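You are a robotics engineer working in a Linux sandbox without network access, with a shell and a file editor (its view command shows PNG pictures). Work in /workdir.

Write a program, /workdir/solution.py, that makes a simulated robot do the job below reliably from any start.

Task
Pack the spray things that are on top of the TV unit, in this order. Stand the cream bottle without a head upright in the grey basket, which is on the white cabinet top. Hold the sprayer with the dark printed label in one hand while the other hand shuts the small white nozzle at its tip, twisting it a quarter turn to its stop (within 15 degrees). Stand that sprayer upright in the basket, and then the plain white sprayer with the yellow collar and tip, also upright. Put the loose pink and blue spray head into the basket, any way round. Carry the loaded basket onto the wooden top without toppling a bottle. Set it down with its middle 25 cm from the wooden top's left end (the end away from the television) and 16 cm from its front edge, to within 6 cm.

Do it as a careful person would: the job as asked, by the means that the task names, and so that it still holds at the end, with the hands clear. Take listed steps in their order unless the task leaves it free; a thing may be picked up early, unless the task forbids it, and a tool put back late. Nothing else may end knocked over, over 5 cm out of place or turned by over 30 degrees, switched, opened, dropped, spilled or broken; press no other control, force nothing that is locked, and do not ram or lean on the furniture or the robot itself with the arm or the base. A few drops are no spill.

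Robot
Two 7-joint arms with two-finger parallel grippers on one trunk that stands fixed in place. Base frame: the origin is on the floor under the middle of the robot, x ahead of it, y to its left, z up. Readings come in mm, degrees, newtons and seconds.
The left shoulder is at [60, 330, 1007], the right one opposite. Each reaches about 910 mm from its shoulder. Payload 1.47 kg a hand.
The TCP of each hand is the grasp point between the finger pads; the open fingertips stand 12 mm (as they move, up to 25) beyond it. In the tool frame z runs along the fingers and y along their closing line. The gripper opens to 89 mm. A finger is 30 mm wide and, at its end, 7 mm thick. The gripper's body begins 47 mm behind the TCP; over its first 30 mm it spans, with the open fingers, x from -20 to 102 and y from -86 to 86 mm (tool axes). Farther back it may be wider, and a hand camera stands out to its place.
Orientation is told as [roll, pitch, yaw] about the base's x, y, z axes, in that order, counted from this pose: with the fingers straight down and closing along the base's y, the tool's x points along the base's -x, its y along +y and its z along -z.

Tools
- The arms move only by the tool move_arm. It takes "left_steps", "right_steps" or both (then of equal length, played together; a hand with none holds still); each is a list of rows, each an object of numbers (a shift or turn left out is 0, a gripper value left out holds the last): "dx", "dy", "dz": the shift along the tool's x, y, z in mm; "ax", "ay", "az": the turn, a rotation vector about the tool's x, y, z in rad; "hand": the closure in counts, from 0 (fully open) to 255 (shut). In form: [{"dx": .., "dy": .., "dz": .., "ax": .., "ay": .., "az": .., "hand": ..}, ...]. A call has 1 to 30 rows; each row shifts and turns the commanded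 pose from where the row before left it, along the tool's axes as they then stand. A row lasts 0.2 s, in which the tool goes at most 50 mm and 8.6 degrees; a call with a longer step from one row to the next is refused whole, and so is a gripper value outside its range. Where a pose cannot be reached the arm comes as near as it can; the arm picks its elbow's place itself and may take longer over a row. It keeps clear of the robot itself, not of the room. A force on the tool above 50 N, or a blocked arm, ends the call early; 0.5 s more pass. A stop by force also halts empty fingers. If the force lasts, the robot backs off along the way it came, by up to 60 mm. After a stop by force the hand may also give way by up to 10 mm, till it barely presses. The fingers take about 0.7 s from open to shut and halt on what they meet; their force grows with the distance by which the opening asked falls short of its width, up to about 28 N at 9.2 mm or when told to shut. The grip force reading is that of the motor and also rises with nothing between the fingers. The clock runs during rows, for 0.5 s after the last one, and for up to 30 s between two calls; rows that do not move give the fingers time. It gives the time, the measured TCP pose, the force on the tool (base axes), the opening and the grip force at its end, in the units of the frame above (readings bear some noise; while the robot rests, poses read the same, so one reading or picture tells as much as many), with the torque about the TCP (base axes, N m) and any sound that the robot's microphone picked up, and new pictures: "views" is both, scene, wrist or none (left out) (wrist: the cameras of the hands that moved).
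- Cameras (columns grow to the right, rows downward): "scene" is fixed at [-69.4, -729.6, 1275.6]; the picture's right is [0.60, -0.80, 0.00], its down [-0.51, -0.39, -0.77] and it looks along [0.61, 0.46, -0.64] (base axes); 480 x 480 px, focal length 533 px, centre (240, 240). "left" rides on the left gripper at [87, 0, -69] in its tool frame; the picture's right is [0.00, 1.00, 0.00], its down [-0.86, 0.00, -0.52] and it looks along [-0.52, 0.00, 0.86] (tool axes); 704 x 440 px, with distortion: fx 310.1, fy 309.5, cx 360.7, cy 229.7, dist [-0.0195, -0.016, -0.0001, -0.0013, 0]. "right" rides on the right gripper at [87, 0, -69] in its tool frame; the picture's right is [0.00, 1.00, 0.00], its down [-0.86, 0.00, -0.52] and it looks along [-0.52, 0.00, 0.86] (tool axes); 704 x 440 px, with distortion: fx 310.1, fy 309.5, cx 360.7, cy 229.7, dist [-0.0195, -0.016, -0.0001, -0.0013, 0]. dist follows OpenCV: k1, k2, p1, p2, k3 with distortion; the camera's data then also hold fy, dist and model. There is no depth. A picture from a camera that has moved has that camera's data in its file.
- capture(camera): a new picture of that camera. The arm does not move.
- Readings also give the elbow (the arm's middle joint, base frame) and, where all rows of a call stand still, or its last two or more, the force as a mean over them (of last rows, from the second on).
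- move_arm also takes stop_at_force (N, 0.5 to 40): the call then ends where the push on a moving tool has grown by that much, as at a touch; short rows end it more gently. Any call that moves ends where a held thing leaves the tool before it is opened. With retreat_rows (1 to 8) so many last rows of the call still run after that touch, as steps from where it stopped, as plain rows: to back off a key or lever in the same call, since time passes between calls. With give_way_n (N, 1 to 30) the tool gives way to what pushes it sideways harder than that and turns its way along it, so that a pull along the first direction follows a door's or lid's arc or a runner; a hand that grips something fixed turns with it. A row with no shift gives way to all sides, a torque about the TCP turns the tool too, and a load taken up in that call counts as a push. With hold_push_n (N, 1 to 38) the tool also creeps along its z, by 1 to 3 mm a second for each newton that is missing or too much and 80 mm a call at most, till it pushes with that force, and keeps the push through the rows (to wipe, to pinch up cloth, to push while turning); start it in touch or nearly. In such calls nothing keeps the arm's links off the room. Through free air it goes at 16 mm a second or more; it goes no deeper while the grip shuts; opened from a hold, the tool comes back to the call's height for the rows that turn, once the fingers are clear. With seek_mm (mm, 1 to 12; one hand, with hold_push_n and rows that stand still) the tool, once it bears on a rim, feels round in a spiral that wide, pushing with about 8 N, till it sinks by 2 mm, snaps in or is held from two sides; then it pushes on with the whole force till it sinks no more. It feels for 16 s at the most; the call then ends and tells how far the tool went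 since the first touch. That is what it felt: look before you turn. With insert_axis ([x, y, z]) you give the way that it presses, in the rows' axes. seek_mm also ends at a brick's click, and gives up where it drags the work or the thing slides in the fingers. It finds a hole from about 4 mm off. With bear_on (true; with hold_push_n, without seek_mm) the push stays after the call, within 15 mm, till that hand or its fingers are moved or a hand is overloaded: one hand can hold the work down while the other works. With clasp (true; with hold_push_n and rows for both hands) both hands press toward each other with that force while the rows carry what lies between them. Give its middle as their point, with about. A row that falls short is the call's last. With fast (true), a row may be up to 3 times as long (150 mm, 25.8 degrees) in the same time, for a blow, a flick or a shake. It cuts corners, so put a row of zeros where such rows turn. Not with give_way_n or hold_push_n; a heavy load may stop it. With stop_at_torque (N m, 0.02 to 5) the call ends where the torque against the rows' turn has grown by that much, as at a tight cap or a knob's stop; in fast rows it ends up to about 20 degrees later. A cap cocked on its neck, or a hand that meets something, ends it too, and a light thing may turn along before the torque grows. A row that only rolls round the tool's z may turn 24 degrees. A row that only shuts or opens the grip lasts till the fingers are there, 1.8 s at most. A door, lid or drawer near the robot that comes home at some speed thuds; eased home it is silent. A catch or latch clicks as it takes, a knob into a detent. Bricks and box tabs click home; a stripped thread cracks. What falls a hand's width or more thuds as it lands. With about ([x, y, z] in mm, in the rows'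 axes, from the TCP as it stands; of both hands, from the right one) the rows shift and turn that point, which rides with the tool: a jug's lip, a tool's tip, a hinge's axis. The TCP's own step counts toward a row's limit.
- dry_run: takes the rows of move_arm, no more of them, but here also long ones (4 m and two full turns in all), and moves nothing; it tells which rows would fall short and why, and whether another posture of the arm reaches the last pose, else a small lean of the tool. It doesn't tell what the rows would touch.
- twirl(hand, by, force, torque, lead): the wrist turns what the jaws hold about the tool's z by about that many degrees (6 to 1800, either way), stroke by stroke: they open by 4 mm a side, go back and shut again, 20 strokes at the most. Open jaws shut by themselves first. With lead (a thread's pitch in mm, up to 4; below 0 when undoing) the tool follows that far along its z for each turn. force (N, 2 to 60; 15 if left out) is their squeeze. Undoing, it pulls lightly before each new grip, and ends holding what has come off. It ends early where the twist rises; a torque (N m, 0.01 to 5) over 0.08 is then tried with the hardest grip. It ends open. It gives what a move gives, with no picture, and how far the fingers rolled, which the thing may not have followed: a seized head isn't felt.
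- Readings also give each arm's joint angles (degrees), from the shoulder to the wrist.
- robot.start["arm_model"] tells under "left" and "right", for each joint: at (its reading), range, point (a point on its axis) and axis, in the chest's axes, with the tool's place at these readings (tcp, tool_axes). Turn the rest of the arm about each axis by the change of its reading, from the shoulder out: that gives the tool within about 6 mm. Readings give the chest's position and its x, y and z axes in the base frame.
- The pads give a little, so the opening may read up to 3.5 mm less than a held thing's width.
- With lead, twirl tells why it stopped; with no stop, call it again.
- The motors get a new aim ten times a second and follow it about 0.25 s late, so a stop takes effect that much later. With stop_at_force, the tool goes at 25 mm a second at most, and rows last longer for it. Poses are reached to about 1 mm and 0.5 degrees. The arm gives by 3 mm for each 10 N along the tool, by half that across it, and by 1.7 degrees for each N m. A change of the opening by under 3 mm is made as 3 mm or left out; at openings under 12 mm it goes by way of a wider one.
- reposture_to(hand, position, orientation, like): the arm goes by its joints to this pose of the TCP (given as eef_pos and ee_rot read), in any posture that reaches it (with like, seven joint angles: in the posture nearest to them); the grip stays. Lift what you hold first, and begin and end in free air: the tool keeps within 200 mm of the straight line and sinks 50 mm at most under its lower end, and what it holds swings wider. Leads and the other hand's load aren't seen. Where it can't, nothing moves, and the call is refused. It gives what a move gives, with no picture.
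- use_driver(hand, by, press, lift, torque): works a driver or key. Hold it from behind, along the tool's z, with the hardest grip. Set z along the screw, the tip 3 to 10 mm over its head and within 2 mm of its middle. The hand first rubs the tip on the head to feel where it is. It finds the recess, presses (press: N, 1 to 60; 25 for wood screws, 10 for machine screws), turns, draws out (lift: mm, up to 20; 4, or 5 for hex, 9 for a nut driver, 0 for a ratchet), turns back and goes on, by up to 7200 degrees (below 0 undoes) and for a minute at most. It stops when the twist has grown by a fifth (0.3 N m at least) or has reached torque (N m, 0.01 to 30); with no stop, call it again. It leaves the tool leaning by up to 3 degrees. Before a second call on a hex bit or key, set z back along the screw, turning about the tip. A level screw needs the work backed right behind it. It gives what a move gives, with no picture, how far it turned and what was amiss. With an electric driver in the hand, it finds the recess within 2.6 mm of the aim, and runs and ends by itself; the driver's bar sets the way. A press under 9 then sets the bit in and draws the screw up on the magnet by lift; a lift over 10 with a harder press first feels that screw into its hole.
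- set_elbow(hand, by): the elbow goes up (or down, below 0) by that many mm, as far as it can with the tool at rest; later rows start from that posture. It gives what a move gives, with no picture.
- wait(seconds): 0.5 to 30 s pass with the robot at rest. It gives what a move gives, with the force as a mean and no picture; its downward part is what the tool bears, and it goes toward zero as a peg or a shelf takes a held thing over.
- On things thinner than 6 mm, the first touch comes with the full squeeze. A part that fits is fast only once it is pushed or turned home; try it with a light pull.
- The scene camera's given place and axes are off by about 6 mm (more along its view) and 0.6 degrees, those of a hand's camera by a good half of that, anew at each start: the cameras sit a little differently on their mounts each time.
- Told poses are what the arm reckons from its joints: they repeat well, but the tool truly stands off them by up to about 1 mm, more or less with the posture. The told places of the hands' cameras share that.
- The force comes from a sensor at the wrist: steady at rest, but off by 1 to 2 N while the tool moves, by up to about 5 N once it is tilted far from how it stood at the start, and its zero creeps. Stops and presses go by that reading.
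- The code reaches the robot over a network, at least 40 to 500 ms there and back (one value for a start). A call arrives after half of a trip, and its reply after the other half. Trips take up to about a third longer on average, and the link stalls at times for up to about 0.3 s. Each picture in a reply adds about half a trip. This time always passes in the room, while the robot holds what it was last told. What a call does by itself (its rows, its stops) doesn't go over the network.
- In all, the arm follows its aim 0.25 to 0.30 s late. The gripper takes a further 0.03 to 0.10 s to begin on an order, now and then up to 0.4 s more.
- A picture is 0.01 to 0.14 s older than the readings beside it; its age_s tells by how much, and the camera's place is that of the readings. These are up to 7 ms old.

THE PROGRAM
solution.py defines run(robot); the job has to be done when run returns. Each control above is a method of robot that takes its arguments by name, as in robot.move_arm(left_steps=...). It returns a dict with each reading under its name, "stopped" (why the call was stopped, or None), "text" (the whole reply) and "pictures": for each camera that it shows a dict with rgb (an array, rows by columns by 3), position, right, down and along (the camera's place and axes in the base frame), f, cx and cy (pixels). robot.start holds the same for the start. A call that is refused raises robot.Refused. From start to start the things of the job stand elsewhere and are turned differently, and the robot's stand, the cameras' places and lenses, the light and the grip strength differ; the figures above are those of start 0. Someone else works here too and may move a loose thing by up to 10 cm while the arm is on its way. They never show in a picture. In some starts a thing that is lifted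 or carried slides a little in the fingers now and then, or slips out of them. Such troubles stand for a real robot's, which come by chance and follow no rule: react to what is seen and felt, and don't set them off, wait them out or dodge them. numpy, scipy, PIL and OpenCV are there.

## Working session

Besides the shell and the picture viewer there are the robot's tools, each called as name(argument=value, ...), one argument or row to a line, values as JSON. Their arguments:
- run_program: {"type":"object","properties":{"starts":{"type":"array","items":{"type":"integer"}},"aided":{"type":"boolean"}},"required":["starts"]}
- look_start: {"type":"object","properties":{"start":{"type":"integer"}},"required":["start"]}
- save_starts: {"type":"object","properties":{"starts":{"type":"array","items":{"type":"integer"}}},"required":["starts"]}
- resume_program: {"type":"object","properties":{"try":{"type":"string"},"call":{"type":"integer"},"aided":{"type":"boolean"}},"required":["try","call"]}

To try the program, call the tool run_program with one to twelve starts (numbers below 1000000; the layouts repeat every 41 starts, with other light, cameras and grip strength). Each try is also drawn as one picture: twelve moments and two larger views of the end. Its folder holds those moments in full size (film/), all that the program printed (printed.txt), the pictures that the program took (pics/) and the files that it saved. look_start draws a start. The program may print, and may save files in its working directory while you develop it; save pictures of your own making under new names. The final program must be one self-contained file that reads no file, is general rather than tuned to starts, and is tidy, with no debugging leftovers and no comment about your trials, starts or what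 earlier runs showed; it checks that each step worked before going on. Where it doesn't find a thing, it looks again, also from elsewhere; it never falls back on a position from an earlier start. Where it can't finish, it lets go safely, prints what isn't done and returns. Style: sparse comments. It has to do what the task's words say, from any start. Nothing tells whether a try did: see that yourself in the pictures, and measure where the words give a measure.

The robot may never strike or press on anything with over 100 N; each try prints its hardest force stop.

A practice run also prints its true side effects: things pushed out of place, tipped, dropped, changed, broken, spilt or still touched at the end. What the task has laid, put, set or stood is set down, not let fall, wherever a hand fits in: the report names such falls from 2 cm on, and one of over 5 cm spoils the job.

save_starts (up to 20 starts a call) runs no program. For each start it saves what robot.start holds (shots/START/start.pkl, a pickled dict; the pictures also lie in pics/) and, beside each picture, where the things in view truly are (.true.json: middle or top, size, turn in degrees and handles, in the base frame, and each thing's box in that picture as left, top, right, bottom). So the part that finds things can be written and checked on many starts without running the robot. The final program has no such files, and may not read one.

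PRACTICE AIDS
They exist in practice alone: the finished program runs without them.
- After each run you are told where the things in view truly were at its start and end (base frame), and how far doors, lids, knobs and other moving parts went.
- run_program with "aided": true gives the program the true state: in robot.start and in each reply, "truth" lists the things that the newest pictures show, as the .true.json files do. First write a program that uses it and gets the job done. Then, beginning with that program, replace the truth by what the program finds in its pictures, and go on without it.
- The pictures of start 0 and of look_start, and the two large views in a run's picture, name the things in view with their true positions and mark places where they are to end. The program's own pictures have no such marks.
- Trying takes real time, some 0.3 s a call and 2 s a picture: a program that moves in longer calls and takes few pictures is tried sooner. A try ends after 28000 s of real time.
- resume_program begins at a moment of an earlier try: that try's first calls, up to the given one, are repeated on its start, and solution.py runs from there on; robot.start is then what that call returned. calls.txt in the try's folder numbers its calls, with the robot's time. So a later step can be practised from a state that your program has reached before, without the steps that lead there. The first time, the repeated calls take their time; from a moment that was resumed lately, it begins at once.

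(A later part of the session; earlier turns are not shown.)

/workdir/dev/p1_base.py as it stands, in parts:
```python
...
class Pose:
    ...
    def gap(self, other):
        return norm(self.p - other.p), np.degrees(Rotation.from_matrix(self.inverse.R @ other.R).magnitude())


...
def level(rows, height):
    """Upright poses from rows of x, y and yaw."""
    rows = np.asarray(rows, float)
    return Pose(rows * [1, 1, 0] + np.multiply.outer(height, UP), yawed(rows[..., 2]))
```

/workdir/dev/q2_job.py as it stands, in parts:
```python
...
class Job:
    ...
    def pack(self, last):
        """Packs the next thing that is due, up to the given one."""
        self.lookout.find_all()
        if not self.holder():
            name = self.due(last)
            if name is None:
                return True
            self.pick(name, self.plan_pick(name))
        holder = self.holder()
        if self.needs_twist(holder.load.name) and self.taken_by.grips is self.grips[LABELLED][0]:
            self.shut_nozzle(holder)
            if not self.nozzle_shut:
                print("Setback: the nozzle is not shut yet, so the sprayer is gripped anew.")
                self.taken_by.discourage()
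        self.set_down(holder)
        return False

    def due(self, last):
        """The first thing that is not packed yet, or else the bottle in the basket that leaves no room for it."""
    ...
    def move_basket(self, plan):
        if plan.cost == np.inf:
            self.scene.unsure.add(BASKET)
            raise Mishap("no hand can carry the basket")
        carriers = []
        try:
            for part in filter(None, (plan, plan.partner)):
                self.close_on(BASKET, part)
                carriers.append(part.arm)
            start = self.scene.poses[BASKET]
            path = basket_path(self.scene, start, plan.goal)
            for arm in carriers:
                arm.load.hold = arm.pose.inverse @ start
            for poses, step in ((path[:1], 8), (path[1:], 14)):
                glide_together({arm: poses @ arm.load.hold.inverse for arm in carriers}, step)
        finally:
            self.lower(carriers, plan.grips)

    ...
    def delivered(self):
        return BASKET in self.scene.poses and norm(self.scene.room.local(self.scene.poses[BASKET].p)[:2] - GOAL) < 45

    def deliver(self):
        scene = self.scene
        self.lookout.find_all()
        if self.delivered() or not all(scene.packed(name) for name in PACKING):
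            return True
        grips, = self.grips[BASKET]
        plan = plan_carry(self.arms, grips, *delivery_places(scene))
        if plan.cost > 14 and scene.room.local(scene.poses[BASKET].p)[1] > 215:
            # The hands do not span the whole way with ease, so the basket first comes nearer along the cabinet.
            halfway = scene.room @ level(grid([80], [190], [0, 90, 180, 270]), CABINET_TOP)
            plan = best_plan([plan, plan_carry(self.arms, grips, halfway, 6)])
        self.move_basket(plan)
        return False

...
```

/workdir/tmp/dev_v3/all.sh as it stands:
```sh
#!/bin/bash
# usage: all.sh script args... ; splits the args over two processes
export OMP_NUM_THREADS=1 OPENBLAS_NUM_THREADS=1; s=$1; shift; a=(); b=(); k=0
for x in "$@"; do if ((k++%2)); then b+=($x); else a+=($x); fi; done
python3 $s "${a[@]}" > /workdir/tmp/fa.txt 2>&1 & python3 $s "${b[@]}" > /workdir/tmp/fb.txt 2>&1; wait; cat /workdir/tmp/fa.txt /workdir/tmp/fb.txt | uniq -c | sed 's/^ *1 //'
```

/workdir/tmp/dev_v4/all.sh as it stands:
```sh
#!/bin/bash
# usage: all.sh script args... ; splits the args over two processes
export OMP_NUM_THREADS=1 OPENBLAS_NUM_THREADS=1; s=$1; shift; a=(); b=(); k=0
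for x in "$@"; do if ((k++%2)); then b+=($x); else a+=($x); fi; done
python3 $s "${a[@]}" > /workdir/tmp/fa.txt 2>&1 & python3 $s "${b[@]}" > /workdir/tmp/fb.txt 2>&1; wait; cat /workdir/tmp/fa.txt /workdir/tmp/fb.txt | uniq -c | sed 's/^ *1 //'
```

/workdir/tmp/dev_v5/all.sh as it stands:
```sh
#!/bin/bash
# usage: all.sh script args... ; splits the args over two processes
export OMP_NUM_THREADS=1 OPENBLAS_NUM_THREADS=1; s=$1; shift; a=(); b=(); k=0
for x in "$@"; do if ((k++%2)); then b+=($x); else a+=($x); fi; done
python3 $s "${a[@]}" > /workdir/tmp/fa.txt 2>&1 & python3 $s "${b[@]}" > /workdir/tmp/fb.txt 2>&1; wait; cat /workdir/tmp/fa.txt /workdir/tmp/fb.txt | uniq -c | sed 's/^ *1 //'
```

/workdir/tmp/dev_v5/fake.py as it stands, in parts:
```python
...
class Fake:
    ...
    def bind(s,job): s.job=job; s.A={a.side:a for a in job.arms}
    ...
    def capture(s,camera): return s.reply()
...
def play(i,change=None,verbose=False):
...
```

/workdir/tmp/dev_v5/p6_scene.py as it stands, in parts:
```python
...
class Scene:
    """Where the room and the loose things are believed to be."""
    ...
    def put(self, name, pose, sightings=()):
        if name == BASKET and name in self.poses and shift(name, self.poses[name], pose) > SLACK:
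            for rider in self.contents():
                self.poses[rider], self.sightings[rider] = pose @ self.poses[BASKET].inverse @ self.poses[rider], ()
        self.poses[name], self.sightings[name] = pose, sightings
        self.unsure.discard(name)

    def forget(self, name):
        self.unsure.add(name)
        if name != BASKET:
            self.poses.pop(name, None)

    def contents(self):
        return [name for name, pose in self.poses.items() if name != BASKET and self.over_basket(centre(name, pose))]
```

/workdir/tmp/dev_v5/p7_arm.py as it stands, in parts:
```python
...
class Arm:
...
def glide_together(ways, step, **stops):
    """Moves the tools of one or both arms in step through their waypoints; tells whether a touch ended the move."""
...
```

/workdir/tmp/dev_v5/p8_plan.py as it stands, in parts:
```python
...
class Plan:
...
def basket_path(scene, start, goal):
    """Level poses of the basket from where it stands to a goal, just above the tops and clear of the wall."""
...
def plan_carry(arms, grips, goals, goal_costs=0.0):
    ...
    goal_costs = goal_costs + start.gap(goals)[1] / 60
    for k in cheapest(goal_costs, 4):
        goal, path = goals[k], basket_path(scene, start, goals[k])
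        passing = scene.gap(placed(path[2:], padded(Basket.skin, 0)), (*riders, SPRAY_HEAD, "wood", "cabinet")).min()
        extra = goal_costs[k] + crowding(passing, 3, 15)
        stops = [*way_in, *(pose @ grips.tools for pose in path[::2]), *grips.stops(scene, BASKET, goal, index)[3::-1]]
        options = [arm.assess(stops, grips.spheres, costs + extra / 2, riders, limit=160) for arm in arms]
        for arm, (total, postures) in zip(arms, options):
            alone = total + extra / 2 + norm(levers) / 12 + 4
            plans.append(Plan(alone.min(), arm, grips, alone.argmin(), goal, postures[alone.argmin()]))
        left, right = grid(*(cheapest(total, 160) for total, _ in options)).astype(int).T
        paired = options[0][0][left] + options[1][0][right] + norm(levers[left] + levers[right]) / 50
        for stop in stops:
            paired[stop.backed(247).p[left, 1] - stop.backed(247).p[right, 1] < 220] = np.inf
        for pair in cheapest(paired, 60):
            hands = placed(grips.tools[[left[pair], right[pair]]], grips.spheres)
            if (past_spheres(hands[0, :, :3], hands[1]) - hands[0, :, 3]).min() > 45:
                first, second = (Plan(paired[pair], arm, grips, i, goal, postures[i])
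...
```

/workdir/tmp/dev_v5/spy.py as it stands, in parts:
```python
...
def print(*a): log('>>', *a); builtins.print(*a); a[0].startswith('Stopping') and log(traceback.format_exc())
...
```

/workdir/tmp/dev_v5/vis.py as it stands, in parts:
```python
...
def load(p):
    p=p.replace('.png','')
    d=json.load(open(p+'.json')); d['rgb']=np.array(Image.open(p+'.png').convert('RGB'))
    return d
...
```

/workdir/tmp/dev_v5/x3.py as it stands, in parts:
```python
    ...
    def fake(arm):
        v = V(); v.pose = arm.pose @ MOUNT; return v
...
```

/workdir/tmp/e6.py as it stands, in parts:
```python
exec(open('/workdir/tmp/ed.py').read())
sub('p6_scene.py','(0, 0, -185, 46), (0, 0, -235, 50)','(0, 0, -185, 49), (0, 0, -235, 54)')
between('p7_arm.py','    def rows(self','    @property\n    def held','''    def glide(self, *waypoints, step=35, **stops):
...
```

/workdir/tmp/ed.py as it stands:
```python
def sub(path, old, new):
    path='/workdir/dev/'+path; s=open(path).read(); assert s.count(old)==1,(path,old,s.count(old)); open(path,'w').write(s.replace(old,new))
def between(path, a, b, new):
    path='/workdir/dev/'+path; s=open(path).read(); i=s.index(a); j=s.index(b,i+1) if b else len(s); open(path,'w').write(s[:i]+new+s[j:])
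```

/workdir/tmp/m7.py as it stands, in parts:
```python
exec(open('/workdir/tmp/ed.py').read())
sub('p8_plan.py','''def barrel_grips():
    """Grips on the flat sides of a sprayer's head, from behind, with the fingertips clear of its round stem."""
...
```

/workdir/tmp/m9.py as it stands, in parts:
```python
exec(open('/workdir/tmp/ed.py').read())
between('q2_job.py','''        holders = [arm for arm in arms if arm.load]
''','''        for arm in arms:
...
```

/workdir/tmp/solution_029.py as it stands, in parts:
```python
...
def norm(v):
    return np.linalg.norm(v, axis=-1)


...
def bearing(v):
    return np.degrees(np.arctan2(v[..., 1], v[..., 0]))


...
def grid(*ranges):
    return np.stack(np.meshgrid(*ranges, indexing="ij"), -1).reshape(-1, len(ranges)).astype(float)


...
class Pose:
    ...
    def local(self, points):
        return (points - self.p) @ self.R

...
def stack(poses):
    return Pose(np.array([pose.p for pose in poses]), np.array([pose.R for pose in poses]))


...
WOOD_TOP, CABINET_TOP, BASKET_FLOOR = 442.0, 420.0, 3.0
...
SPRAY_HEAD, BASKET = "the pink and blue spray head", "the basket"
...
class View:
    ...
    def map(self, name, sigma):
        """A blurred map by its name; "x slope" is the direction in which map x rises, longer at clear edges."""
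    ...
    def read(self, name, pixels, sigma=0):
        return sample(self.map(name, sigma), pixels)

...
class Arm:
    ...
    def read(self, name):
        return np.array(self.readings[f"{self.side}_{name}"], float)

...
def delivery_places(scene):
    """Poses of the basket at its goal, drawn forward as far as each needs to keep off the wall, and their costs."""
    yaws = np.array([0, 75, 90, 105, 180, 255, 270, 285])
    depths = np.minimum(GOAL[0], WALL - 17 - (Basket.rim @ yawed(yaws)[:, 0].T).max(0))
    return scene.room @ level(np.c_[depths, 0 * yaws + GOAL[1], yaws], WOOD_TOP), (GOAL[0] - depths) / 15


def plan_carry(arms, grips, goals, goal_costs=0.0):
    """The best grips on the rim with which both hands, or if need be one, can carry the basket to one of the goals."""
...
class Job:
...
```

View /workdir/runs/030_start21/film.png

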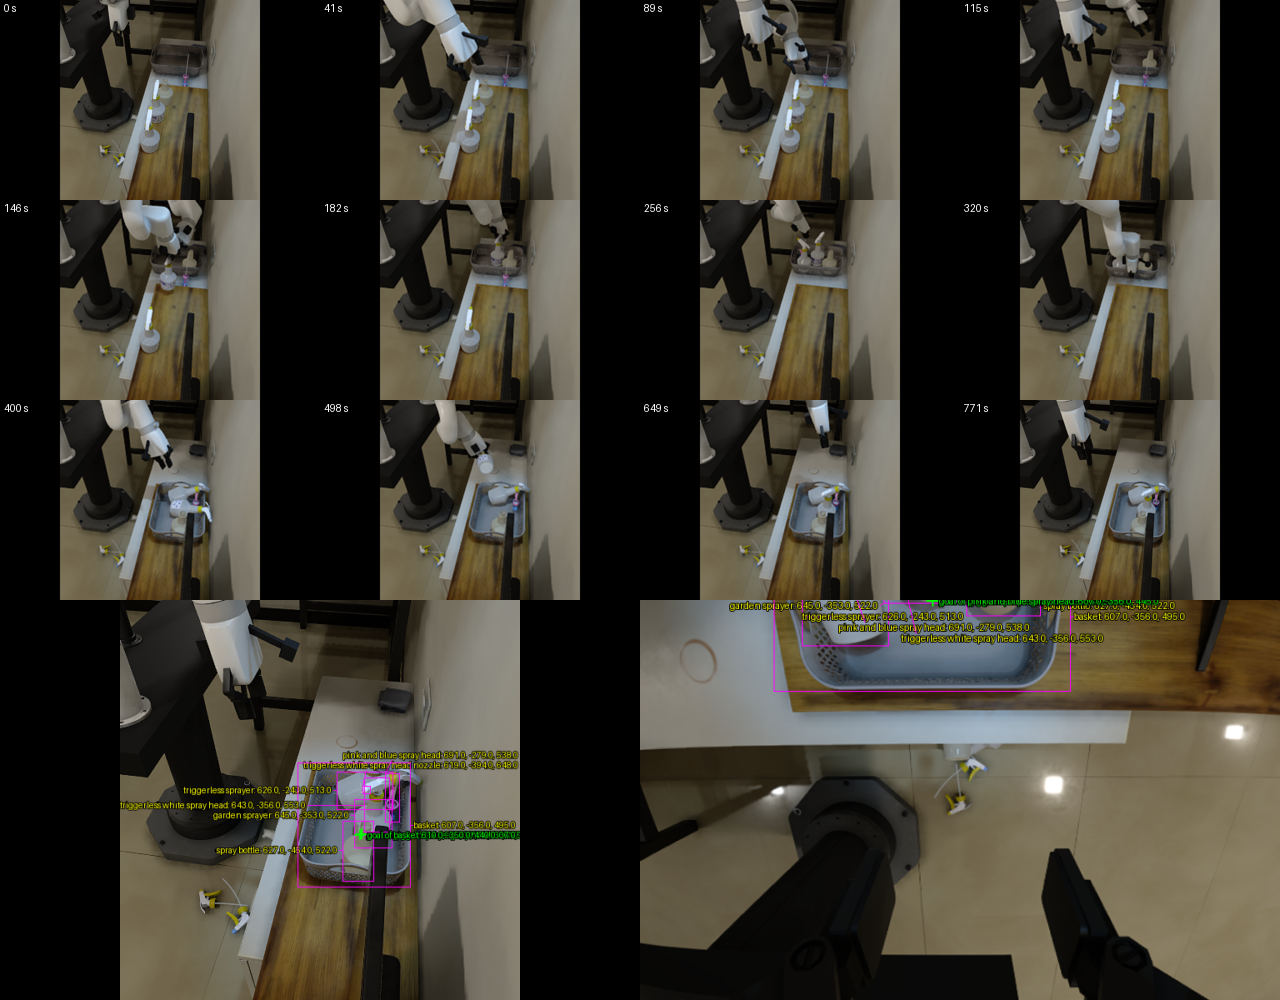

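```bash
cd /workdir; head -c 600 runs/030_start21/calls.txt; echo; awk '{print substr($0,1,110)}' runs/030_start21/calls.txt | sed -n '165,275p'; ls runs/030_start21/pics | wc -l
```

```text
1 6.4 s reposture_to
2 6.4 s capture
3 13.5 s reposture_to
4 14.9 s reposture_to
5 14.9 s capture
6 20.1 s reposture_to
7 20.1 s capture
8 41.3 s reposture_to
9 42.7 s reposture_to
10 42.8 s capture
11 45.2 s reposture_to
12 45.3 s capture
13 50.4 s reposture_to
14 50.4 s capture
15 52.7 s reposture_to
16 52.7 s capture
17 56.5 s reposture_to
18 56.6 s capture
19 58.7 s reposture_to
20 58.8 s capture
21 62.9 s reposture_to
22 62.9 s capture
23 67.0 s reposture_to
24 67.0 s capture
25 82.1 s reposture_to
26 83.3 s move_arm
27 85.5 s reposture_to
28 86.6 s reposture_to
29 86.6 s capture
30 88.6 
165 333.6 s move_arm
166 334.8 s move_arm
167 336.9 s move_arm
168 337.0 s capture
169 339.7 s reposture_to
170 339.7 s capture
171 340.9 s capture
172 343.1 s reposture_to
173 343.2 s capture
174 345.1 s move_arm
175 345.2 s capture
176 348.0 s reposture_to
177 348.1 s capture
178 351.1 s reposture_to
179 351.2 s capture
180 352.8 s capture
181 355.9 s reposture_to
182 355.9 s capture
183 357.9 s move_arm
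184 358.0 s capture
185 360.6 s reposture_to
186 360.7 s capture
187 363.3 s reposture_to
188 363.3 s capture
189 366.4 s capture
190 369.3 s reposture_to
191 369.4 s capture
192 371.4 s move_arm
193 371.5 s capture
194 374.2 s reposture_to
195 374.2 s capture
196 377.0 s reposture_to
197 377.1 s capture
198 379.9 s capture
199 383.6 s reposture_to
200 383.7 s capture
201 386.0 s move_arm
202 386.1 s capture
203 388.6 s reposture_to
204 388.7 s capture
205 391.2 s reposture_to
206 392.5 s reposture_to
207 392.6 s capture
208 400.3 s reposture_to
209 400.4 s capture
210 410.5 s reposture_to
211 410.5 s capture
212 413.8 s reposture_to
213 413.9 s capture
214 417.4 s reposture_to
215 417.4 s capture
216 422.6 s reposture_to
217 422.6 s capture
218 425.8 s reposture_to
219 425.8 s capture
220 432.1 s reposture_to
221 432.1 s capture
222 434.9 s reposture_to
223 435.0 s capture
224 437.8 s reposture_to
225 437.9 s capture
226 444.0 s reposture_to
227 444.1 s capture
228 446.9 s reposture_to
229 447.0 s capture
230 449.9 s reposture_to
231 449.9 s capture
232 456.2 s reposture_to
233 456.2 s capture
234 458.8 s reposture_to
235 458.8 s capture
236 461.4 s reposture_to
237 461.4 s capture
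238 467.4 s reposture_to
239 467.6 s capture
240 470.2 s reposture_to
241 470.2 s capture
242 472.8 s reposture_to
243 472.9 s capture
244 478.0 s move_arm
245 480.9 s reposture_to
246 481.0 s capture
247 483.8 s move_arm
248 483.8 s capture
249 486.8 s move_arm
250 488.9 s move_arm
251 490.6 s move_arm
252 492.4 s move_arm
253 494.5 s reposture_to
254 496.6 s reposture_to
255 496.6 s capture
256 498.0 s move_arm
257 502.3 s move_arm
258 505.6 s move_arm
259 506.8 s move_arm
260 509.2 s move_arm
261 509.3 s capture
262 514.2 s reposture_to
263 515.4 s reposture_to
264 515.4 s capture
265 518.2 s move_arm
266 518.3 s capture
267 519.6 s capture
268 523.0 s move_arm
269 525.1 s reposture_to
270 525.1 s capture
271 531.0 s reposture_to
272 531.0 s capture
273 532.6 s capture
274 535.7 s reposture_to
275 537.5 s reposture_to
296
```

```bash
cd /workdir; sed -n '128,168p' runs/030_start21/calls.txt | tr '\n' ';'; echo; ls -t runs/030_start21/pics/*.png | wc -l; ls runs/030_start21/pics/*.png | xargs -n1 basename | sort -n | sed -n '28,50p' | tr '\n' ' '; python3 -c "
import json;print(json.load(open('runs/030_start21/pics/'+sorted(__import__('os').listdir('runs/030_start21/pics'))[70].replace('.png','.json'))))"; cat dev/mont.py
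```

```text
128 270.6 s reposture_to;129 272.6 s reposture_to;130 272.6 s capture;131 275.2 s move_arm;132 275.2 s capture;133 277.3 s move_arm;134 279.3 s move_arm;135 280.5 s move_arm;136 281.5 s move_arm;137 283.8 s reposture_to;138 283.8 s capture;139 286.4 s move_arm;140 286.5 s capture;141 288.8 s move_arm;142 290.9 s move_arm;143 293.7 s move_arm;144 295.1 s move_arm;145 298.1 s move_arm;146 300.9 s move_arm;147 302.1 s move_arm;148 303.1 s move_arm;149 304.1 s move_arm;150 306.6 s move_arm;151 309.2 s move_arm;152 309.2 s capture;153 312.3 s reposture_to;154 313.1 s move_arm;155 313.1 s capture;156 315.5 s move_arm;157 315.5 s capture;158 317.7 s move_arm;159 319.8 s move_arm;160 321.0 s move_arm;161 322.8 s move_arm;162 329.4 s move_arm;163 330.2 s move_arm;164 332.4 s move_arm;165 333.6 s move_arm;166 334.8 s move_arm;167 336.9 s move_arm;168 337.0 s capture;
148
134_right.png 141_right.png 143_left.png 151_right.png 153_right.png 157_left.png 159_left.png 165_right.png 168_right.png 181_left.png 184_right.png 186_right.png 199_right.png 201_right.png 202_right.png 204_right.png 206_right.png 208_right.png 210_right.png 211_right.png 214_right.png 216_right.png 218_right.png {'position': [668.2, -33.1, 625.6], 'right': [0.0255, -0.9722, -0.2331], 'down': [-0.8517, -0.1432, 0.5041], 'along': [-0.5235, 0.1856, -0.8316], 'f': 310.1, 'cx': 360.7, 'cy': 229.7, 'fy': 309.5, 'dist': [-0.0195, -0.016, -0.0001, -0.0013, 0], 'model': 'radial', 'age_s': 0.1}
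import sys
from PIL import Image, ImageDraw
def mont(files,out,nc=2,scale=1.0,crop=None):
    ims=[Image.open(f).convert('RGB') for f in files]
    if crop: ims=[i.crop(crop) for i in ims]
    ims=[i.resize((int(i.width*scale),int(i.height*scale)),Image.LANCZOS) for i in ims]
    w=max(i.width for i in ims);h=max(i.height for i in ims)
    im=Image.new('RGB',(w*nc,h*((len(ims)+nc-1)//nc)))
    for k,i in enumerate(ims):
        ImageDraw.Draw(i).text((3,3),'/'.join(files[k].split('/')[-3::2]),fill=(255,255,0))
        im.paste(i,((k%nc)*w,(k//nc)*h))
    im.save(out)
if __name__=='__main__':
    mont(sys.argv[3:],'tmp/m.png',int(sys.argv[1]),float(sys.argv[2]))
```

```bash
cd /workdir; cat > solution.py <<'E'
def run(robot):
    s = robot.start
    print({k: s.get(k) for k in ('time', 'stopped', 'right_eef_pos', 'right_ee_rot', 'right_contact_force', 'right_moment', 'right_opening', 'right_grasp_force', 'sound')})
    r = robot.capture(camera='scene')
    for t in r['truth']:
        if t['name'] in ('basket', 'garden sprayer', 'triggerless sprayer', 'spray bottle'): print(t['name'], t['centre'], t.get('yaw'), t.get('tilt'))
    robot.capture(camera='right')
E
```

```text
(no output)
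```

resume_program(
  try="030_start21",
  call=162,
  aided=true,
)

```text
start 21: the program ran to its end; ended at 330 s after 2 calls; force stops 0; side effects: basket grey is still touched; picture: runs/031_start21/film.png
truly, at the start (base frame, mm): spray bottle middle [523.0, -249.0, 519.0], turned 88.0 degrees; grey basket top [555.0, 112.0, 423.0], turned -179.0 degrees; garden sprayer middle [496.0, -370.0, 519.0], turned -90.0 degrees; triggerless white spray head nozzle middle [496.0, -321.0, 645.0], turned to 90.0 degrees (shut 0.0, open 90.0); triggerless sprayer middle [496.0, -540.0, 519.0], turned -90.0 degrees; pink and blue spray head middle [625.0, -47.0, 513.0], turned 90.0 degrees; basket middle [555.0, 112.0, 473.0], turned -179.0 degrees; wooden tv unit top top [610.0, -390.0, 442.0], turned -90.0 degrees; triggerless white spray head middle [496.0, -366.0, 550.0], turned -90.0 degrees; triggerless yellow-tipped spray head nozzle middle [496.0, -491.0, 645.0], turned to 90.0 degrees (shut 0.0, open 90.0); triggerless yellow-tipped spray head middle [496.0, -536.0, 550.0], turned -90.0 degrees; wall lights switch middle [753.0, 1.0, 625.0], turned to 6.0 degrees (shut -6.0, open 6.0); tv light switch middle [753.0, -30.0, 625.0], turned to 6.0 degrees (shut -6.0, open 6.0); ceiling light switch middle [753.0, 32.0, 625.0], turned to 6.0 degrees (shut -6.0, open 6.0)
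truly, at the end (base frame, mm): spray bottle middle [625.0, -440.0, 539.0], turned 37.0 degrees; grey basket top [603.0, -343.0, 462.0], turned 90.0 degrees; garden sprayer middle [645.0, -335.0, 527.0], turned 93.0 degrees; triggerless white spray head nozzle middle [758.0, -406.0, 542.0], turned to -0.0 degrees (shut 0.0, open 90.0); triggerless sprayer middle [625.0, -233.0, 529.0], turned -149.0 degrees; pink and blue spray head middle [689.0, -265.0, 554.0], turned -89.0 degrees; basket middle [604.0, -343.0, 513.0], turned 90.0 degrees; wooden tv unit top top [610.0, -390.0, 442.0], turned -90.0 degrees; pink and blue spray head trigger middle [688.0, -236.0, 504.0], turned to -0.0 degrees (shut 0.0, open 20.0); triggerless white spray head middle [672.0, -346.0, 536.0], turned 93.0 degrees; pink and blue spray head nozzle middle [687.0, -213.0, 476.0], turned to 90.0 degrees (shut 0.0, open 90.0); triggerless yellow-tipped spray head middle [654.0, -230.0, 539.0], turned -149.0 degrees; triggerless yellow-tipped spray head nozzle middle [758.0, -211.0, 540.0], turned to 90.0 degrees (shut 0.0, open 90.0); right white drawer middle [510.0, -399.0, 225.0], slid to 0.0 (shut 0.0, open 260.0); tv light switch middle [753.0, -30.0, 625.0], turned to 6.0 degrees (shut -6.0, open 6.0)
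truly, parts that move: triggerless white spray head nozzle turns from 0 (shut) to 90 (open) degrees: 90 at the start, -0 to 90 on the way, -0 at the end; triggerless yellow-tipped spray head nozzle turns from 0 (shut) to 90 (open) degrees: 90 at the start, 90 to 90 on the way, 90 at the end; wall lights switch turns from -6 (shut) to 6 (open) degrees: 6 at the start, 6 to 6 on the way, 6 at the end; tv light switch turns from -6 (shut) to 6 (open) degrees: 6 at the start, 6 to 6 on the way, 6 at the end; ceiling light switch turns from -6 (shut) to 6 (open) degrees: 6 at the start, 6 to 6 on the way, 6 at the end; pink and blue spray head trigger turns from 0 (shut) to 20 (open) degrees: -0 at the start, -0 to -0 on the way, -0 at the end; pink and blue spray head nozzle turns from 0 (shut) to 90 (open) degrees: 90 at the start, 90 to 90 on the way, 90 at the end; right white drawer slides from 0 (shut) to 260 (open) mm: 0 at the start, 0 to 0 on the way, 0 at the end
{'time': 329.4, 'stopped': None, 'right_eef_pos': [488.1, -348.5, 529.6], 'right_ee_rot': [-13.4, -0.1, 90.1], 'right_contact_force': [-0.1, 0.3, -3.3], 'right_moment': [-0.12, 0.53, 0.05], 'right_opening': 3.6, 'right_grasp_force': 26.1, 'sound': None}
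spray bottle [625.0, -440.0, 539.0] 37.0 1
garden sprayer [645.0, -335.0, 527.0] 93.0 68
triggerless sprayer [625.0, -232.0, 529.0] -149.0 65
basket [604.0, -343.0, 513.0] 90.0 1
```

resume_program(
  try="030_start21",
  call=161,
  aided=true,
)

```text
start 21: the program ran to its end; ended at 323 s after 2 calls; force stops 0; side effects: basket grey is still touched; picture: runs/032_start21/film.png
truly, at the start (base frame, mm): spray bottle middle [523.0, -249.0, 519.0], turned 88.0 degrees; grey basket top [555.0, 112.0, 423.0], turned -179.0 degrees; garden sprayer middle [496.0, -370.0, 519.0], turned -90.0 degrees; triggerless white spray head nozzle middle [496.0, -321.0, 645.0], turned to 90.0 degrees (shut 0.0, open 90.0); triggerless sprayer middle [496.0, -540.0, 519.0], turned -90.0 degrees; pink and blue spray head middle [625.0, -47.0, 513.0], turned 90.0 degrees; basket middle [555.0, 112.0, 473.0], turned -179.0 degrees; wooden tv unit top top [610.0, -390.0, 442.0], turned -90.0 degrees; triggerless white spray head middle [496.0, -366.0, 550.0], turned -90.0 degrees; triggerless yellow-tipped spray head nozzle middle [496.0, -491.0, 645.0], turned to 90.0 degrees (shut 0.0, open 90.0); triggerless yellow-tipped spray head middle [496.0, -536.0, 550.0], turned -90.0 degrees; wall lights switch middle [753.0, 1.0, 625.0], turned to 6.0 degrees (shut -6.0, open 6.0); tv light switch middle [753.0, -30.0, 625.0], turned to 6.0 degrees (shut -6.0, open 6.0); ceiling light switch middle [753.0, 32.0, 625.0], turned to 6.0 degrees (shut -6.0, open 6.0)
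truly, at the end (base frame, mm): spray bottle middle [613.0, 40.0, 546.0], turned 114.0 degrees; grey basket top [529.0, 79.0, 468.0], turned -179.0 degrees; garden sprayer middle [529.0, 120.0, 545.0], turned -120.0 degrees; triggerless white spray head nozzle middle [553.0, 164.0, 670.0], turned to 0.0 degrees (shut 0.0, open 90.0); triggerless sprayer middle [448.0, 37.0, 546.0], turned -30.0 degrees; pink and blue spray head middle [441.0, 141.0, 560.0], turned 60.0 degrees; basket middle [529.0, 80.0, 518.0], turned -179.0 degrees; wooden tv unit top top [610.0, -390.0, 442.0], turned -90.0 degrees; triggerless yellow-tipped spray head middle [445.0, 39.0, 576.0], turned -30.0 degrees; pink and blue spray head nozzle middle [415.0, 95.0, 483.0], turned to 90.0 degrees (shut 0.0, open 90.0); pink and blue spray head trigger middle [426.0, 114.0, 510.0], turned to -0.0 degrees (shut 0.0, open 20.0); triggerless white spray head middle [531.0, 124.0, 575.0], turned -120.0 degrees; triggerless yellow-tipped spray head nozzle middle [406.0, 63.0, 671.0], turned to 90.0 degrees (shut 0.0, open 90.0); tv light switch middle [753.0, -30.0, 625.0], turned to 6.0 degrees (shut -6.0, open 6.0); wall lights switch middle [753.0, 1.0, 625.0], turned to 6.0 degrees (shut -6.0, open 6.0); ceiling light switch middle [753.0, 32.0, 625.0], turned to 6.0 degrees (shut -6.0, open 6.0)
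truly, parts that move: triggerless white spray head nozzle turns from 0 (shut) to 90 (open) degrees: 90 at the start, -0 to 90 on the way, 0 at the end; triggerless yellow-tipped spray head nozzle turns from 0 (shut) to 90 (open) degrees: 90 at the start, 90 to 90 on the way, 90 at the end; wall lights switch turns from -6 (shut) to 6 (open) degrees: 6 at the start, 6 to 6 on the way, 6 at the end; tv light switch turns from -6 (shut) to 6 (open) degrees: 6 at the start, 6 to 6 on the way, 6 at the end; ceiling light switch turns from -6 (shut) to 6 (open) degrees: 6 at the start, 6 to 6 on the way, 6 at the end; pink and blue spray head trigger turns from 0 (shut) to 20 (open) degrees: -0 at the start, -0 to -0 on the way, -0 at the end; pink and blue spray head nozzle turns from 0 (shut) to 90 (open) degrees: 90 at the start, 90 to 90 on the way, 90 at the end; right white drawer slides from 0 (shut) to 260 (open) mm: 0 at the start, 0 to 0 on the way, 0 at the end
{'time': 322.8, 'stopped': None, 'right_eef_pos': [536.3, -35.1, 530.4], 'right_ee_rot': [-13.5, 0.3, -179.3], 'right_contact_force': [0.0, -0.2, -3.6], 'right_moment': [-0.36, -0.06, 0.01], 'right_opening': 3.2, 'right_grasp_force': 26.1, 'sound': None}
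spray bottle [613.0, 40.0, 546.0] 114.0 1
garden sprayer [529.0, 120.0, 545.0] -120.0 1
triggerless sprayer [448.0, 37.0, 546.0] -30.0 1
basket [529.0, 80.0, 518.0] -179.0 1
```

```bash
cd /workdir; cp tmp/solution_029.py solution.py; cat > tmp/n2.py <<'E'
import sys; L=list(map(int,sys.argv[1:])); sys.argv=['x']
exec(open('/workdir/dev/fake.py').read())
class Done(Exception): pass
for i in L:
    def v(job):
        def d():
            pickle.dump((job.scene.room.p,{k:(p.p,p.R) for k,p in job.scene.poses.items()}),open(f'tmp/pre{i}.pkl','wb')); raise Done
        job.deliver=d
    try: play(i,verbose=v)
    except Done: pass
E
dev/all.sh tmp/n2.py $(seq 0 39) | grep -v "in the way"; cat > tmp/pre.py <<'E'
import sys; ARGS=sys.argv[1:]; sys.argv=['x']
exec(open('/workdir/dev/fake.py').read())
def pre(i):
    room,P=pickle.load(open(f'tmp/pre{i}.pkl','rb')); r=Fake(i); job=Job(r); r.bind(job); sc=job.scene
    sc.room=Pose(room,np.eye(3)); sc.poses={k:Pose(*v) for k,v in P.items()}; sc.unsure=set(); sc.sightings={k:() for k in P}; return job,sc,job.grips[BASKET][0]
E
cat > tmp/n3.py <<'E'
exec(open('/workdir/tmp/pre.py').read())
bp=best_plan
for i in map(int,ARGS):
    job,sc,g=pre(i); B=sc.poses[BASKET]; print(i,'room',sc.room.p[:2],'basket',sc.room.local(B.p)[:2],int(bearing(B.R[:,0])))
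    def best_plan(plans):
        print('   ',[(('both' if p.partner else p.arm.side[0]),int(round(bearing(p.goal.R[:,0]))),round(float(p.cost),1)) for p in plans if p.cost<np.inf]); return bp(plans)
    t=time.time(); plan_carry(job.arms,g,*delivery_places(sc)); print('    t',time.time()-t)
E
OMP_NUM_THREADS=1 python3 tmp/n3.py 2 5 21 32 33 16 28
```

```text
2 room [400. -59.] basket [ 91. 173.] 155
    [('l', 90, 17.7), ('r', 90, 15.0), ('l', 105, 20.9), ('r', 105, 15.7), ('l', 75, 17.5), ('r', 75, 16.3)]
    t 1.2069239616394043
5 room [ 450. -109.] basket [120. 170.] -89
    [('r', -90, 14.0), ('r', -75, 15.4), ('l', -105, 22.8), ('r', -105, 15.1), ('both', -105, 12.7), ('r', 90, 24.2)]
    t 0.9581599235534668
21 room [ 450. -109.] basket [105. 221.] -179
    [('r', 90, 15.6), ('r', 180, 15.7), ('r', -105, 24.4)]
    t 0.8305795192718506
32 room [500. -59.] basket [ 60. 290.] 96
    [('l', 90, 22.4), ('r', 90, 14.6), ('both', 90, 12.0), ('r', 105, 15.6), ('l', 75, 22.2), ('r', 75, 15.8), ('both', 75, 12.0)]
    t 0.8150920867919922
33 room [ 400. -109.] basket [ 33. 358.] 91
    [('r', 90, 18.9), ('r', 105, 20.1), ('r', 75, 20.1)]
    t 0.7320773601531982
16 room [450. -59.] basket [120. 169.] -89
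    [('l', -90, 18.8), ('r', -90, 14.0), ('both', -90, 9.8), ('l', -75, 22.3), ('r', -75, 15.4), ('both', -75, 12.7), ('l', -105, 18.2), ('r', -105, 15.1), ('both', -105, 9.3), ('r', 90, 25.1)]
    t 1.0834143161773682
28 room [450. -59.] basket [ 60. 290.] 148
    [('r', 90, 16.3), ('l', 105, 22.8), ('r', 105, 17.0), ('both', 105, 9.8), ('l', 75, 22.8), ('r', 75, 17.5)]
    t 0.8274776935577393
```

```bash
cd /workdir; cat dev/p[0-9]_*.py > solution.py; cat >> solution.py <<'E'

def run(robot):
    import pickle
    np.set_printoptions(precision=1, suppress=True, linewidth=170)
    readings = dict(pickle.load(open('/workdir/shots/21/start.pkl', 'rb'))); readings.update(robot.start)
    scene = Scene(); scene.room = Pose([450, -109, 0], np.eye(3))
    arm = Arm(robot, readings, scene, 'right')
    start = level([529, 80, -179], 420); path = basket_path(scene, start, level([607, -350, 90], 442))
    hold = arm.pose.inverse @ path[0]
    for pose in path[1:] @ hold.inverse:
        t = readings['time']
        glide_together({arm: [pose]}, 14)
        T = {x['name']: x for x in robot.capture(camera='scene')['truth'] if x['centre'][2] < 700}
        print('%.1f' % (readings['time'] - t), arm.read('joint angles'), np.array(arm.pose.gap(pose)), arm.opening, [T.get(n, {}).get('tilt') for n in ('basket', 'garden sprayer', 'triggerless sprayer')])
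E
```

```text
(no output)
```

resume_program(
  try="030_start21",
  call=161,
  aided=true,
)

```text
start 21: the program crashed; ended at 324 s after 2 calls; force stops 0; side effects: basket grey is still touched; picture: runs/033_start21/film.png
truly, at the start (base frame, mm): spray bottle middle [523.0, -249.0, 519.0], turned 88.0 degrees; grey basket top [555.0, 112.0, 423.0], turned -179.0 degrees; garden sprayer middle [496.0, -370.0, 519.0], turned -90.0 degrees; triggerless white spray head nozzle middle [496.0, -321.0, 645.0], turned to 90.0 degrees (shut 0.0, open 90.0); triggerless sprayer middle [496.0, -540.0, 519.0], turned -90.0 degrees; pink and blue spray head middle [625.0, -47.0, 513.0], turned 90.0 degrees; basket middle [555.0, 112.0, 473.0], turned -179.0 degrees; wooden tv unit top top [610.0, -390.0, 442.0], turned -90.0 degrees; triggerless white spray head middle [496.0, -366.0, 550.0], turned -90.0 degrees; triggerless yellow-tipped spray head nozzle middle [496.0, -491.0, 645.0], turned to 90.0 degrees (shut 0.0, open 90.0); triggerless yellow-tipped spray head middle [496.0, -536.0, 550.0], turned -90.0 degrees; wall lights switch middle [753.0, 1.0, 625.0], turned to 6.0 degrees (shut -6.0, open 6.0); tv light switch middle [753.0, -30.0, 625.0], turned to 6.0 degrees (shut -6.0, open 6.0); ceiling light switch middle [753.0, 32.0, 625.0], turned to 6.0 degrees (shut -6.0, open 6.0)
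truly, at the end (base frame, mm): spray bottle middle [613.0, 40.0, 546.0], turned 114.0 degrees; grey basket top [529.0, 79.0, 467.0], turned -179.0 degrees; garden sprayer middle [529.0, 120.0, 544.0], turned -120.0 degrees; triggerless white spray head nozzle middle [553.0, 164.0, 669.0], turned to 0.0 degrees (shut 0.0, open 90.0); triggerless sprayer middle [448.0, 37.0, 545.0], turned -30.0 degrees; pink and blue spray head middle [441.0, 141.0, 560.0], turned 60.0 degrees; basket middle [529.0, 80.0, 518.0], turned -179.0 degrees; wooden tv unit top top [610.0, -390.0, 442.0], turned -90.0 degrees; triggerless yellow-tipped spray head middle [445.0, 39.0, 576.0], turned -30.0 degrees; pink and blue spray head nozzle middle [415.0, 95.0, 483.0], turned to 90.0 degrees (shut 0.0, open 90.0); pink and blue spray head trigger middle [426.0, 114.0, 510.0], turned to -0.0 degrees (shut 0.0, open 20.0); triggerless white spray head middle [531.0, 124.0, 575.0], turned -120.0 degrees; triggerless yellow-tipped spray head nozzle middle [406.0, 63.0, 671.0], turned to 90.0 degrees (shut 0.0, open 90.0); tv light switch middle [753.0, -30.0, 625.0], turned to 6.0 degrees (shut -6.0, open 6.0); wall lights switch middle [753.0, 1.0, 625.0], turned to 6.0 degrees (shut -6.0, open 6.0); ceiling light switch middle [753.0, 32.0, 625.0], turned to 6.0 degrees (shut -6.0, open 6.0)
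truly, parts that move: triggerless white spray head nozzle turns from 0 (shut) to 90 (open) degrees: 90 at the start, 0 to 90 on the way, 0 at the end; triggerless yellow-tipped spray head nozzle turns from 0 (shut) to 90 (open) degrees: 90 at the start, 90 to 90 on the way, 90 at the end; wall lights switch turns from -6 (shut) to 6 (open) degrees: 6 at the start, 6 to 6 on the way, 6 at the end; tv light switch turns from -6 (shut) to 6 (open) degrees: 6 at the start, 6 to 6 on the way, 6 at the end; ceiling light switch turns from -6 (shut) to 6 (open) degrees: 6 at the start, 6 to 6 on the way, 6 at the end; pink and blue spray head nozzle turns from 0 (shut) to 90 (open) degrees: 90 at the start, 90 to 90 on the way, 90 at the end; pink and blue spray head trigger turns from 0 (shut) to 20 (open) degrees: -0 at the start, -0 to -0 on the way, -0 at the end
Traceback (most recent call last):
  File "solution.py", line 1646, in run
    T = {x['name']: x for x in robot.capture(camera='scene')['truth'] if x['centre'][2] < 700}
                                                                         ~^^^^^^^^^^
KeyError: 'centre'
```

```bash
cd /workdir; sed -i "s/if x\['centre'\]\[2\] < 700/if x.get('centre', [0, 0, 999])[2] < 700/" solution.py; tail -4 solution.py
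```

```text
        t = readings['time']
        glide_together({arm: [pose]}, 14)
        T = {x['name']: x for x in robot.capture(camera='scene')['truth'] if x.get('centre', [0, 0, 999])[2] < 700}
        print('%.1f' % (readings['time'] - t), arm.read('joint angles'), np.array(arm.pose.gap(pose)), arm.opening, [T.get(n, {}).get('tilt') for n in ('basket', 'garden sprayer', 'triggerless sprayer')])
```

resume_program(
  try="030_start21",
  call=161,
  aided=true,
)

```text
start 21: the program ran to its end; ended at 339 s after 24 calls; force stops 0; side effects: basket grey is still touched; picture: runs/034_start21/film.png
truly, at the start (base frame, mm): spray bottle middle [523.0, -249.0, 519.0], turned 88.0 degrees; grey basket top [555.0, 112.0, 423.0], turned -179.0 degrees; garden sprayer middle [496.0, -370.0, 519.0], turned -90.0 degrees; triggerless white spray head nozzle middle [496.0, -321.0, 645.0], turned to 90.0 degrees (shut 0.0, open 90.0); triggerless sprayer middle [496.0, -540.0, 519.0], turned -90.0 degrees; pink and blue spray head middle [625.0, -47.0, 513.0], turned 90.0 degrees; basket middle [555.0, 112.0, 473.0], turned -179.0 degrees; wooden tv unit top top [610.0, -390.0, 442.0], turned -90.0 degrees; triggerless white spray head middle [496.0, -366.0, 550.0], turned -90.0 degrees; triggerless yellow-tipped spray head nozzle middle [496.0, -491.0, 645.0], turned to 90.0 degrees (shut 0.0, open 90.0); triggerless yellow-tipped spray head middle [496.0, -536.0, 550.0], turned -90.0 degrees; wall lights switch middle [753.0, 1.0, 625.0], turned to 6.0 degrees (shut -6.0, open 6.0); tv light switch middle [753.0, -30.0, 625.0], turned to 6.0 degrees (shut -6.0, open 6.0); ceiling light switch middle [753.0, 32.0, 625.0], turned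 to 6.0 degrees (shut -6.0, open 6.0)
truly, at the end (base frame, mm): spray bottle middle [559.0, -452.0, 541.0], turned 32.0 degrees; grey basket top [608.0, -351.0, 462.0], turned 90.0 degrees; garden sprayer middle [636.0, -401.0, 522.0], turned -123.0 degrees; triggerless white spray head nozzle middle [758.0, -432.0, 571.0], turned to 0.0 degrees (shut 0.0, open 90.0); triggerless sprayer middle [647.0, -265.0, 527.0], turned -99.0 degrees; pink and blue spray head middle [693.0, -273.0, 554.0], turned -94.0 degrees; basket middle [609.0, -351.0, 512.0], turned 90.0 degrees; wooden tv unit top top [610.0, -390.0, 442.0], turned -90.0 degrees; pink and blue spray head trigger middle [694.0, -246.0, 503.0], turned to -0.0 degrees (shut 0.0, open 20.0); triggerless white spray head middle [661.0, -415.0, 533.0], turned -123.0 degrees; pink and blue spray head nozzle middle [695.0, -224.0, 474.0], turned to 90.0 degrees (shut 0.0, open 90.0); triggerless yellow-tipped spray head middle [673.0, -252.0, 536.0], turned -99.0 degrees; right white drawer middle [510.0, -399.0, 225.0], slid to 0.0 (shut 0.0, open 260.0); triggerless yellow-tipped spray head nozzle middle [758.0, -190.0, 540.0], turned to 90.0 degrees (shut 0.0, open 90.0); basket middle [420.0, 800.0, 813.0], turned -4.0 degrees; tv light switch middle [753.0, -30.0, 625.0], turned to 6.0 degrees (shut -6.0, open 6.0)
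truly, parts that move: triggerless white spray head nozzle turns from 0 (shut) to 90 (open) degrees: 90 at the start, 0 to 90 on the way, 0 at the end; triggerless yellow-tipped spray head nozzle turns from 0 (shut) to 90 (open) degrees: 90 at the start, 90 to 90 on the way, 90 at the end; wall lights switch turns from -6 (shut) to 6 (open) degrees: 6 at the start, 6 to 6 on the way, 6 at the end; tv light switch turns from -6 (shut) to 6 (open) degrees: 6 at the start, 6 to 6 on the way, 6 at the end; ceiling light switch turns from -6 (shut) to 6 (open) degrees: 6 at the start, 6 to 6 on the way, 6 at the end; pink and blue spray head nozzle turns from 0 (shut) to 90 (open) degrees: 90 at the start, 90 to 90 on the way, 90 at the end; pink and blue spray head trigger turns from 0 (shut) to 20 (open) degrees: -0 at the start, -0 to -0 on the way, -0 at the end; right white drawer slides from 0 (shut) to 260 (open) mm: 0 at the start, 0 to 0 on the way, 0 at the end
0.8 [19.2 67.7 11.2 97.3 11.7 10.2 10.9] [0.2 0. ] 3.2 [1, 1, 1]
1.4 [15.  66.7 11.9 99.7 10.9  9.6  7.9] [1.1 0.1] 3.2 [1, 27, 64]
1.3 [ 10.4  64.9  12.6 105.5  13.3   5.3   8.3] [0.6 0.4] 3.2 [1, 68, 68]
1.4 [  6.8  63.1  13.7 112.8  17.5  -2.   11.2] [0.9 0.4] 3.2 [1, 68, 68]
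1.2 [  1.7  62.3  17.  121.   21.7 -11.7  14.3] [1.7 0.4] 3.2 [1, 67, 68]
1.3 [ -3.4  62.4  19.4 126.   25.  -17.9  18.1] [1.1 0.2] 3.2 [1, 68, 68]
1.0 [ -8.7  63.8  22.4 129.2  27.5 -24.8  22.9] [0.8 0.6] 3.2 [1, 68, 68]
2.1 [-11.2  64.5  23.3 129.9  30.9 -28.1  27.5] [2.5 0.3] 3.2 [1, 68, 68]
1.9 [-13.7  65.4  24.5 129.6  34.8 -30.6  32.7] [1.5 0.2] 3.2 [1, 69, 68]
1.0 [-14.2  65.8  24.6 126.8  40.  -30.7  37.2] [1.2 0.1] 3.2 [1, 70, 68]
1.1 [-15.6  65.9  24.5 124.9  43.5 -30.8  40.7] [1.2 0.3] 3.2 [1, 71, 66]
1.2 [-19.2  64.7  22.  124.4  40.8 -27.7  38.9] [0.9 0.2] 3.2 [1, 72, 66]
```

```bash
cd /workdir; cp tmp/solution_029.py solution.py; cat > tmp/n4.py <<'E'
exec(open('/workdir/tmp/ed.py').read())
sub('p6_scene.py','''    def forget(self, name):
''','''    @contextlib.contextmanager
    def basket_at(self, pose):
        """Supposes for a while that the basket stands elsewhere with all that is in it."""
        poses, move = self.poses, pose @ self.poses[BASKET].inverse
        self.poses = poses | {name: move @ poses[name] for name in (BASKET, *self.contents())}
        try:
            yield
        finally:
            self.poses = poses

    def forget(self, name):
''')
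sub('p8_plan.py','norm(levers) / 12 + 4\n','norm(levers) / 12 + 20\n')
s=open('/workdir/dev/p8_plan.py').read()
s+='''

def plan_delivery(arms, grips, reluctance):
    """The next carry toward the goal; where that is hard to span, the hands first change grips on the cabinet."""
    scene = arms[0].scene
    best = plan_carry(arms, grips, *delivery_places(scene))
    hardest = best.cost - reluctance
    for stop in scene.room @ level(grid([120, 80], [190], [90, 270, 0, 180, 45, 135, 225, 315]), CABINET_TOP):
        first = plan_carry(arms, grips, stack([stop])) if hardest > 11 else Plan()
        if first.cost < hardest:
            with scene.basket_at(stop):
                second = plan_carry(arms, grips, *delivery_places(scene))
            if second.cost < hardest:
                best, hardest = first, max(first.cost, second.cost)
    return best
'''
open('/workdir/dev/p8_plan.py','w').write(s)
between('q2_job.py','''        grips, = self.grips[BASKET]
''','''        return False

    def clear''','''        self.move_basket(plan_delivery(self.arms, self.grips[BASKET][0], 3 + 3 * self.lifted.count(BASKET)))
''')
sub('q2_job.py','''            start = self.scene.poses[BASKET]
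            path = basket_path''','''            self.lifted.append(BASKET)
            start = self.scene.poses[BASKET]
            path = basket_path''')
E
python3 tmp/n4.py; cat > tmp/n5.py <<'E'
exec(open('/workdir/tmp/pre.py').read())
for i in map(int,ARGS):
    job,sc,g=pre(i); B=sc.poses[BASKET]; out=[]; t=time.time()
    for k in range(4):
        p=plan_delivery(job.arms,g,3+3*k)
        if p.cost==np.inf: out.append('NONE'); break
        out.append('%s c%.1f > %s %d'%('both' if p.partner else 'ONE',p.cost,sc.room.local(p.goal.p)[:2].round(),round(bearing(p.goal.R[:,0])))); sc.put(BASKET,p.goal)
        if job.delivered(): break
    print(i,sc.room.p[:2],sc.room.local(B.p)[:2].round(),int(bearing(B.R[:,0])),' | '.join(out),'cpu %d'%(time.time()-t),flush=True)
E
dev/all.sh tmp/n5.py $(seq 0 39) | sort -n
```

```text
0 [450. -59.] [ 30. 390.] -71 both c7.3 > [120. 190.] 0 | both c3.9 > [ 132. -245.] 0 cpu 3
1 [400. -59.] [ 60. 240.] -156 both c4.2 > [ 132. -245.] 180 cpu 1
2 [400. -59.] [ 91. 173.] 155 both c1.6 > [120. 190.] 180 | both c3.4 > [ 132. -245.] 180 cpu 5
3 [ 400. -109.] [136. 139.] -173 both c4.7 > [ 132. -245.] 180 cpu 1
4 [400. -59.] [ 85. 176.] 89 both c5.3 > [ 146. -245.] 105 cpu 1
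5 [ 450. -109.] [120. 170.] -89 both c12.7 > [ 146. -245.] -105 cpu 0
6 [450. -59.] [103. 151.] -178 both c5.6 > [ 132. -245.] 180 cpu 1
7 [ 400. -109.] [ 95. 215.] -109 both c8.3 > [ 146. -245.] -75 cpu 1
8 [ 400. -109.] [ 88. 172.] 8 both c5.6 > [ 132. -245.] 0 cpu 1
9 [450. -59.] [124. 194.] -9 both c4.0 > [ 132. -245.] 0 cpu 1
10 [500. -59.] [ 30. 290.] 88 both c5.8 > [ 146. -245.] 105 cpu 0
11 [500. -59.] [106. 184.] -6 both c6.2 > [ 132. -245.] 0 cpu 0
12 [450. -59.] [ 73. 220.] -4 both c3.7 > [ 132. -245.] 0 cpu 1
13 [500.  -9.] [ 60. 265.] -15 both c4.9 > [ 132. -245.] 0 cpu 1
14 [450. -59.] [ 81. 180.] -169 both c4.6 > [ 132. -245.] 180 cpu 0
15 [450. -59.] [143. 122.] 4 both c5.7 > [ 132. -245.] 0 cpu 0
16 [450. -59.] [120. 169.] -89 both c9.3 > [ 146. -245.] -105 cpu 1
17 [400. -59.] [ 30. 190.] -2 both c3.9 > [ 132. -245.] 0 cpu 1
18 [450. -59.] [ 90. 172.] -174 both c3.6 > [ 132. -245.] 180 cpu 1
19 [400. -59.] [142. 168.] -174 both c3.8 > [ 132. -245.] 180 cpu 1
20 [450. -59.] [120. 170.] -89 both c9.3 > [ 146. -245.] -105 cpu 1
21 [ 450. -109.] [105. 221.] -179 both c9.8 > [120. 190.] 90 | both c11.3 > [ 146. -245.] 75 cpu 14
22 [400. -59.] [ 76. 161.] -13 both c4.0 > [ 132. -245.] 0 cpu 1
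23 [400. -59.] [ 79. 154.] 6 both c4.4 > [ 132. -245.] 0 cpu 1
24 [400. -59.] [145. 167.] -96 both c2.5 > [ 160. -245.] -90 cpu 1
25 [450. -59.] [ 86. 166.] 21 both c4.5 > [ 132. -245.] 0 cpu 1
26 [500. -59.] [140. 217.] 1 both c8.9 > [ 132. -245.] 0 cpu 0
27 [450. -59.] [136. 163.] 79 both c4.4 > [ 160. -245.] 90 cpu 1
28 [450. -59.] [ 60. 290.] 148 both c9.8 > [ 146. -245.] 105 cpu 0
29 [ 400. -109.] [113. 149.] -2 both c4.3 > [ 132. -245.] 0 cpu 1
30 [450. -59.] [ 77. 163.] 89 both c8.3 > [ 146. -245.] 75 cpu 1
31 [400. -59.] [125. 165.] 17 both c4.1 > [ 132. -245.] 0 cpu 1
32 [500. -59.] [ 60. 290.] 96 both c12.0 > [ 160. -245.] 90 cpu 0
33 [ 400. -109.] [ 33. 358.] 91 both c10.3 > [120. 190.] 90 | both c4.1 > [ 160. -245.] 90 cpu 2
34 [450. -59.] [ 60. 365.] -89 both c8.8 > [ 146. -245.] -105 cpu 0
35 [400. -59.] [119. 170.] -89 both c5.3 > [ 146. -245.] -75 cpu 1
36 [400. -59.] [120. 170.] -89 both c2.7 > [ 160. -245.] -90 cpu 1
37 [500.  -9.] [ 90. 200.] 9 both c4.9 > [ 132. -245.] 0 cpu 0
38 [450. -59.] [120. 170.] -89 both c9.3 > [ 146. -245.] -105 cpu 1
39 [500.  -9.] [102. 135.] 169 both c5.7 > [ 132. -245.] 180 cpu 1
```

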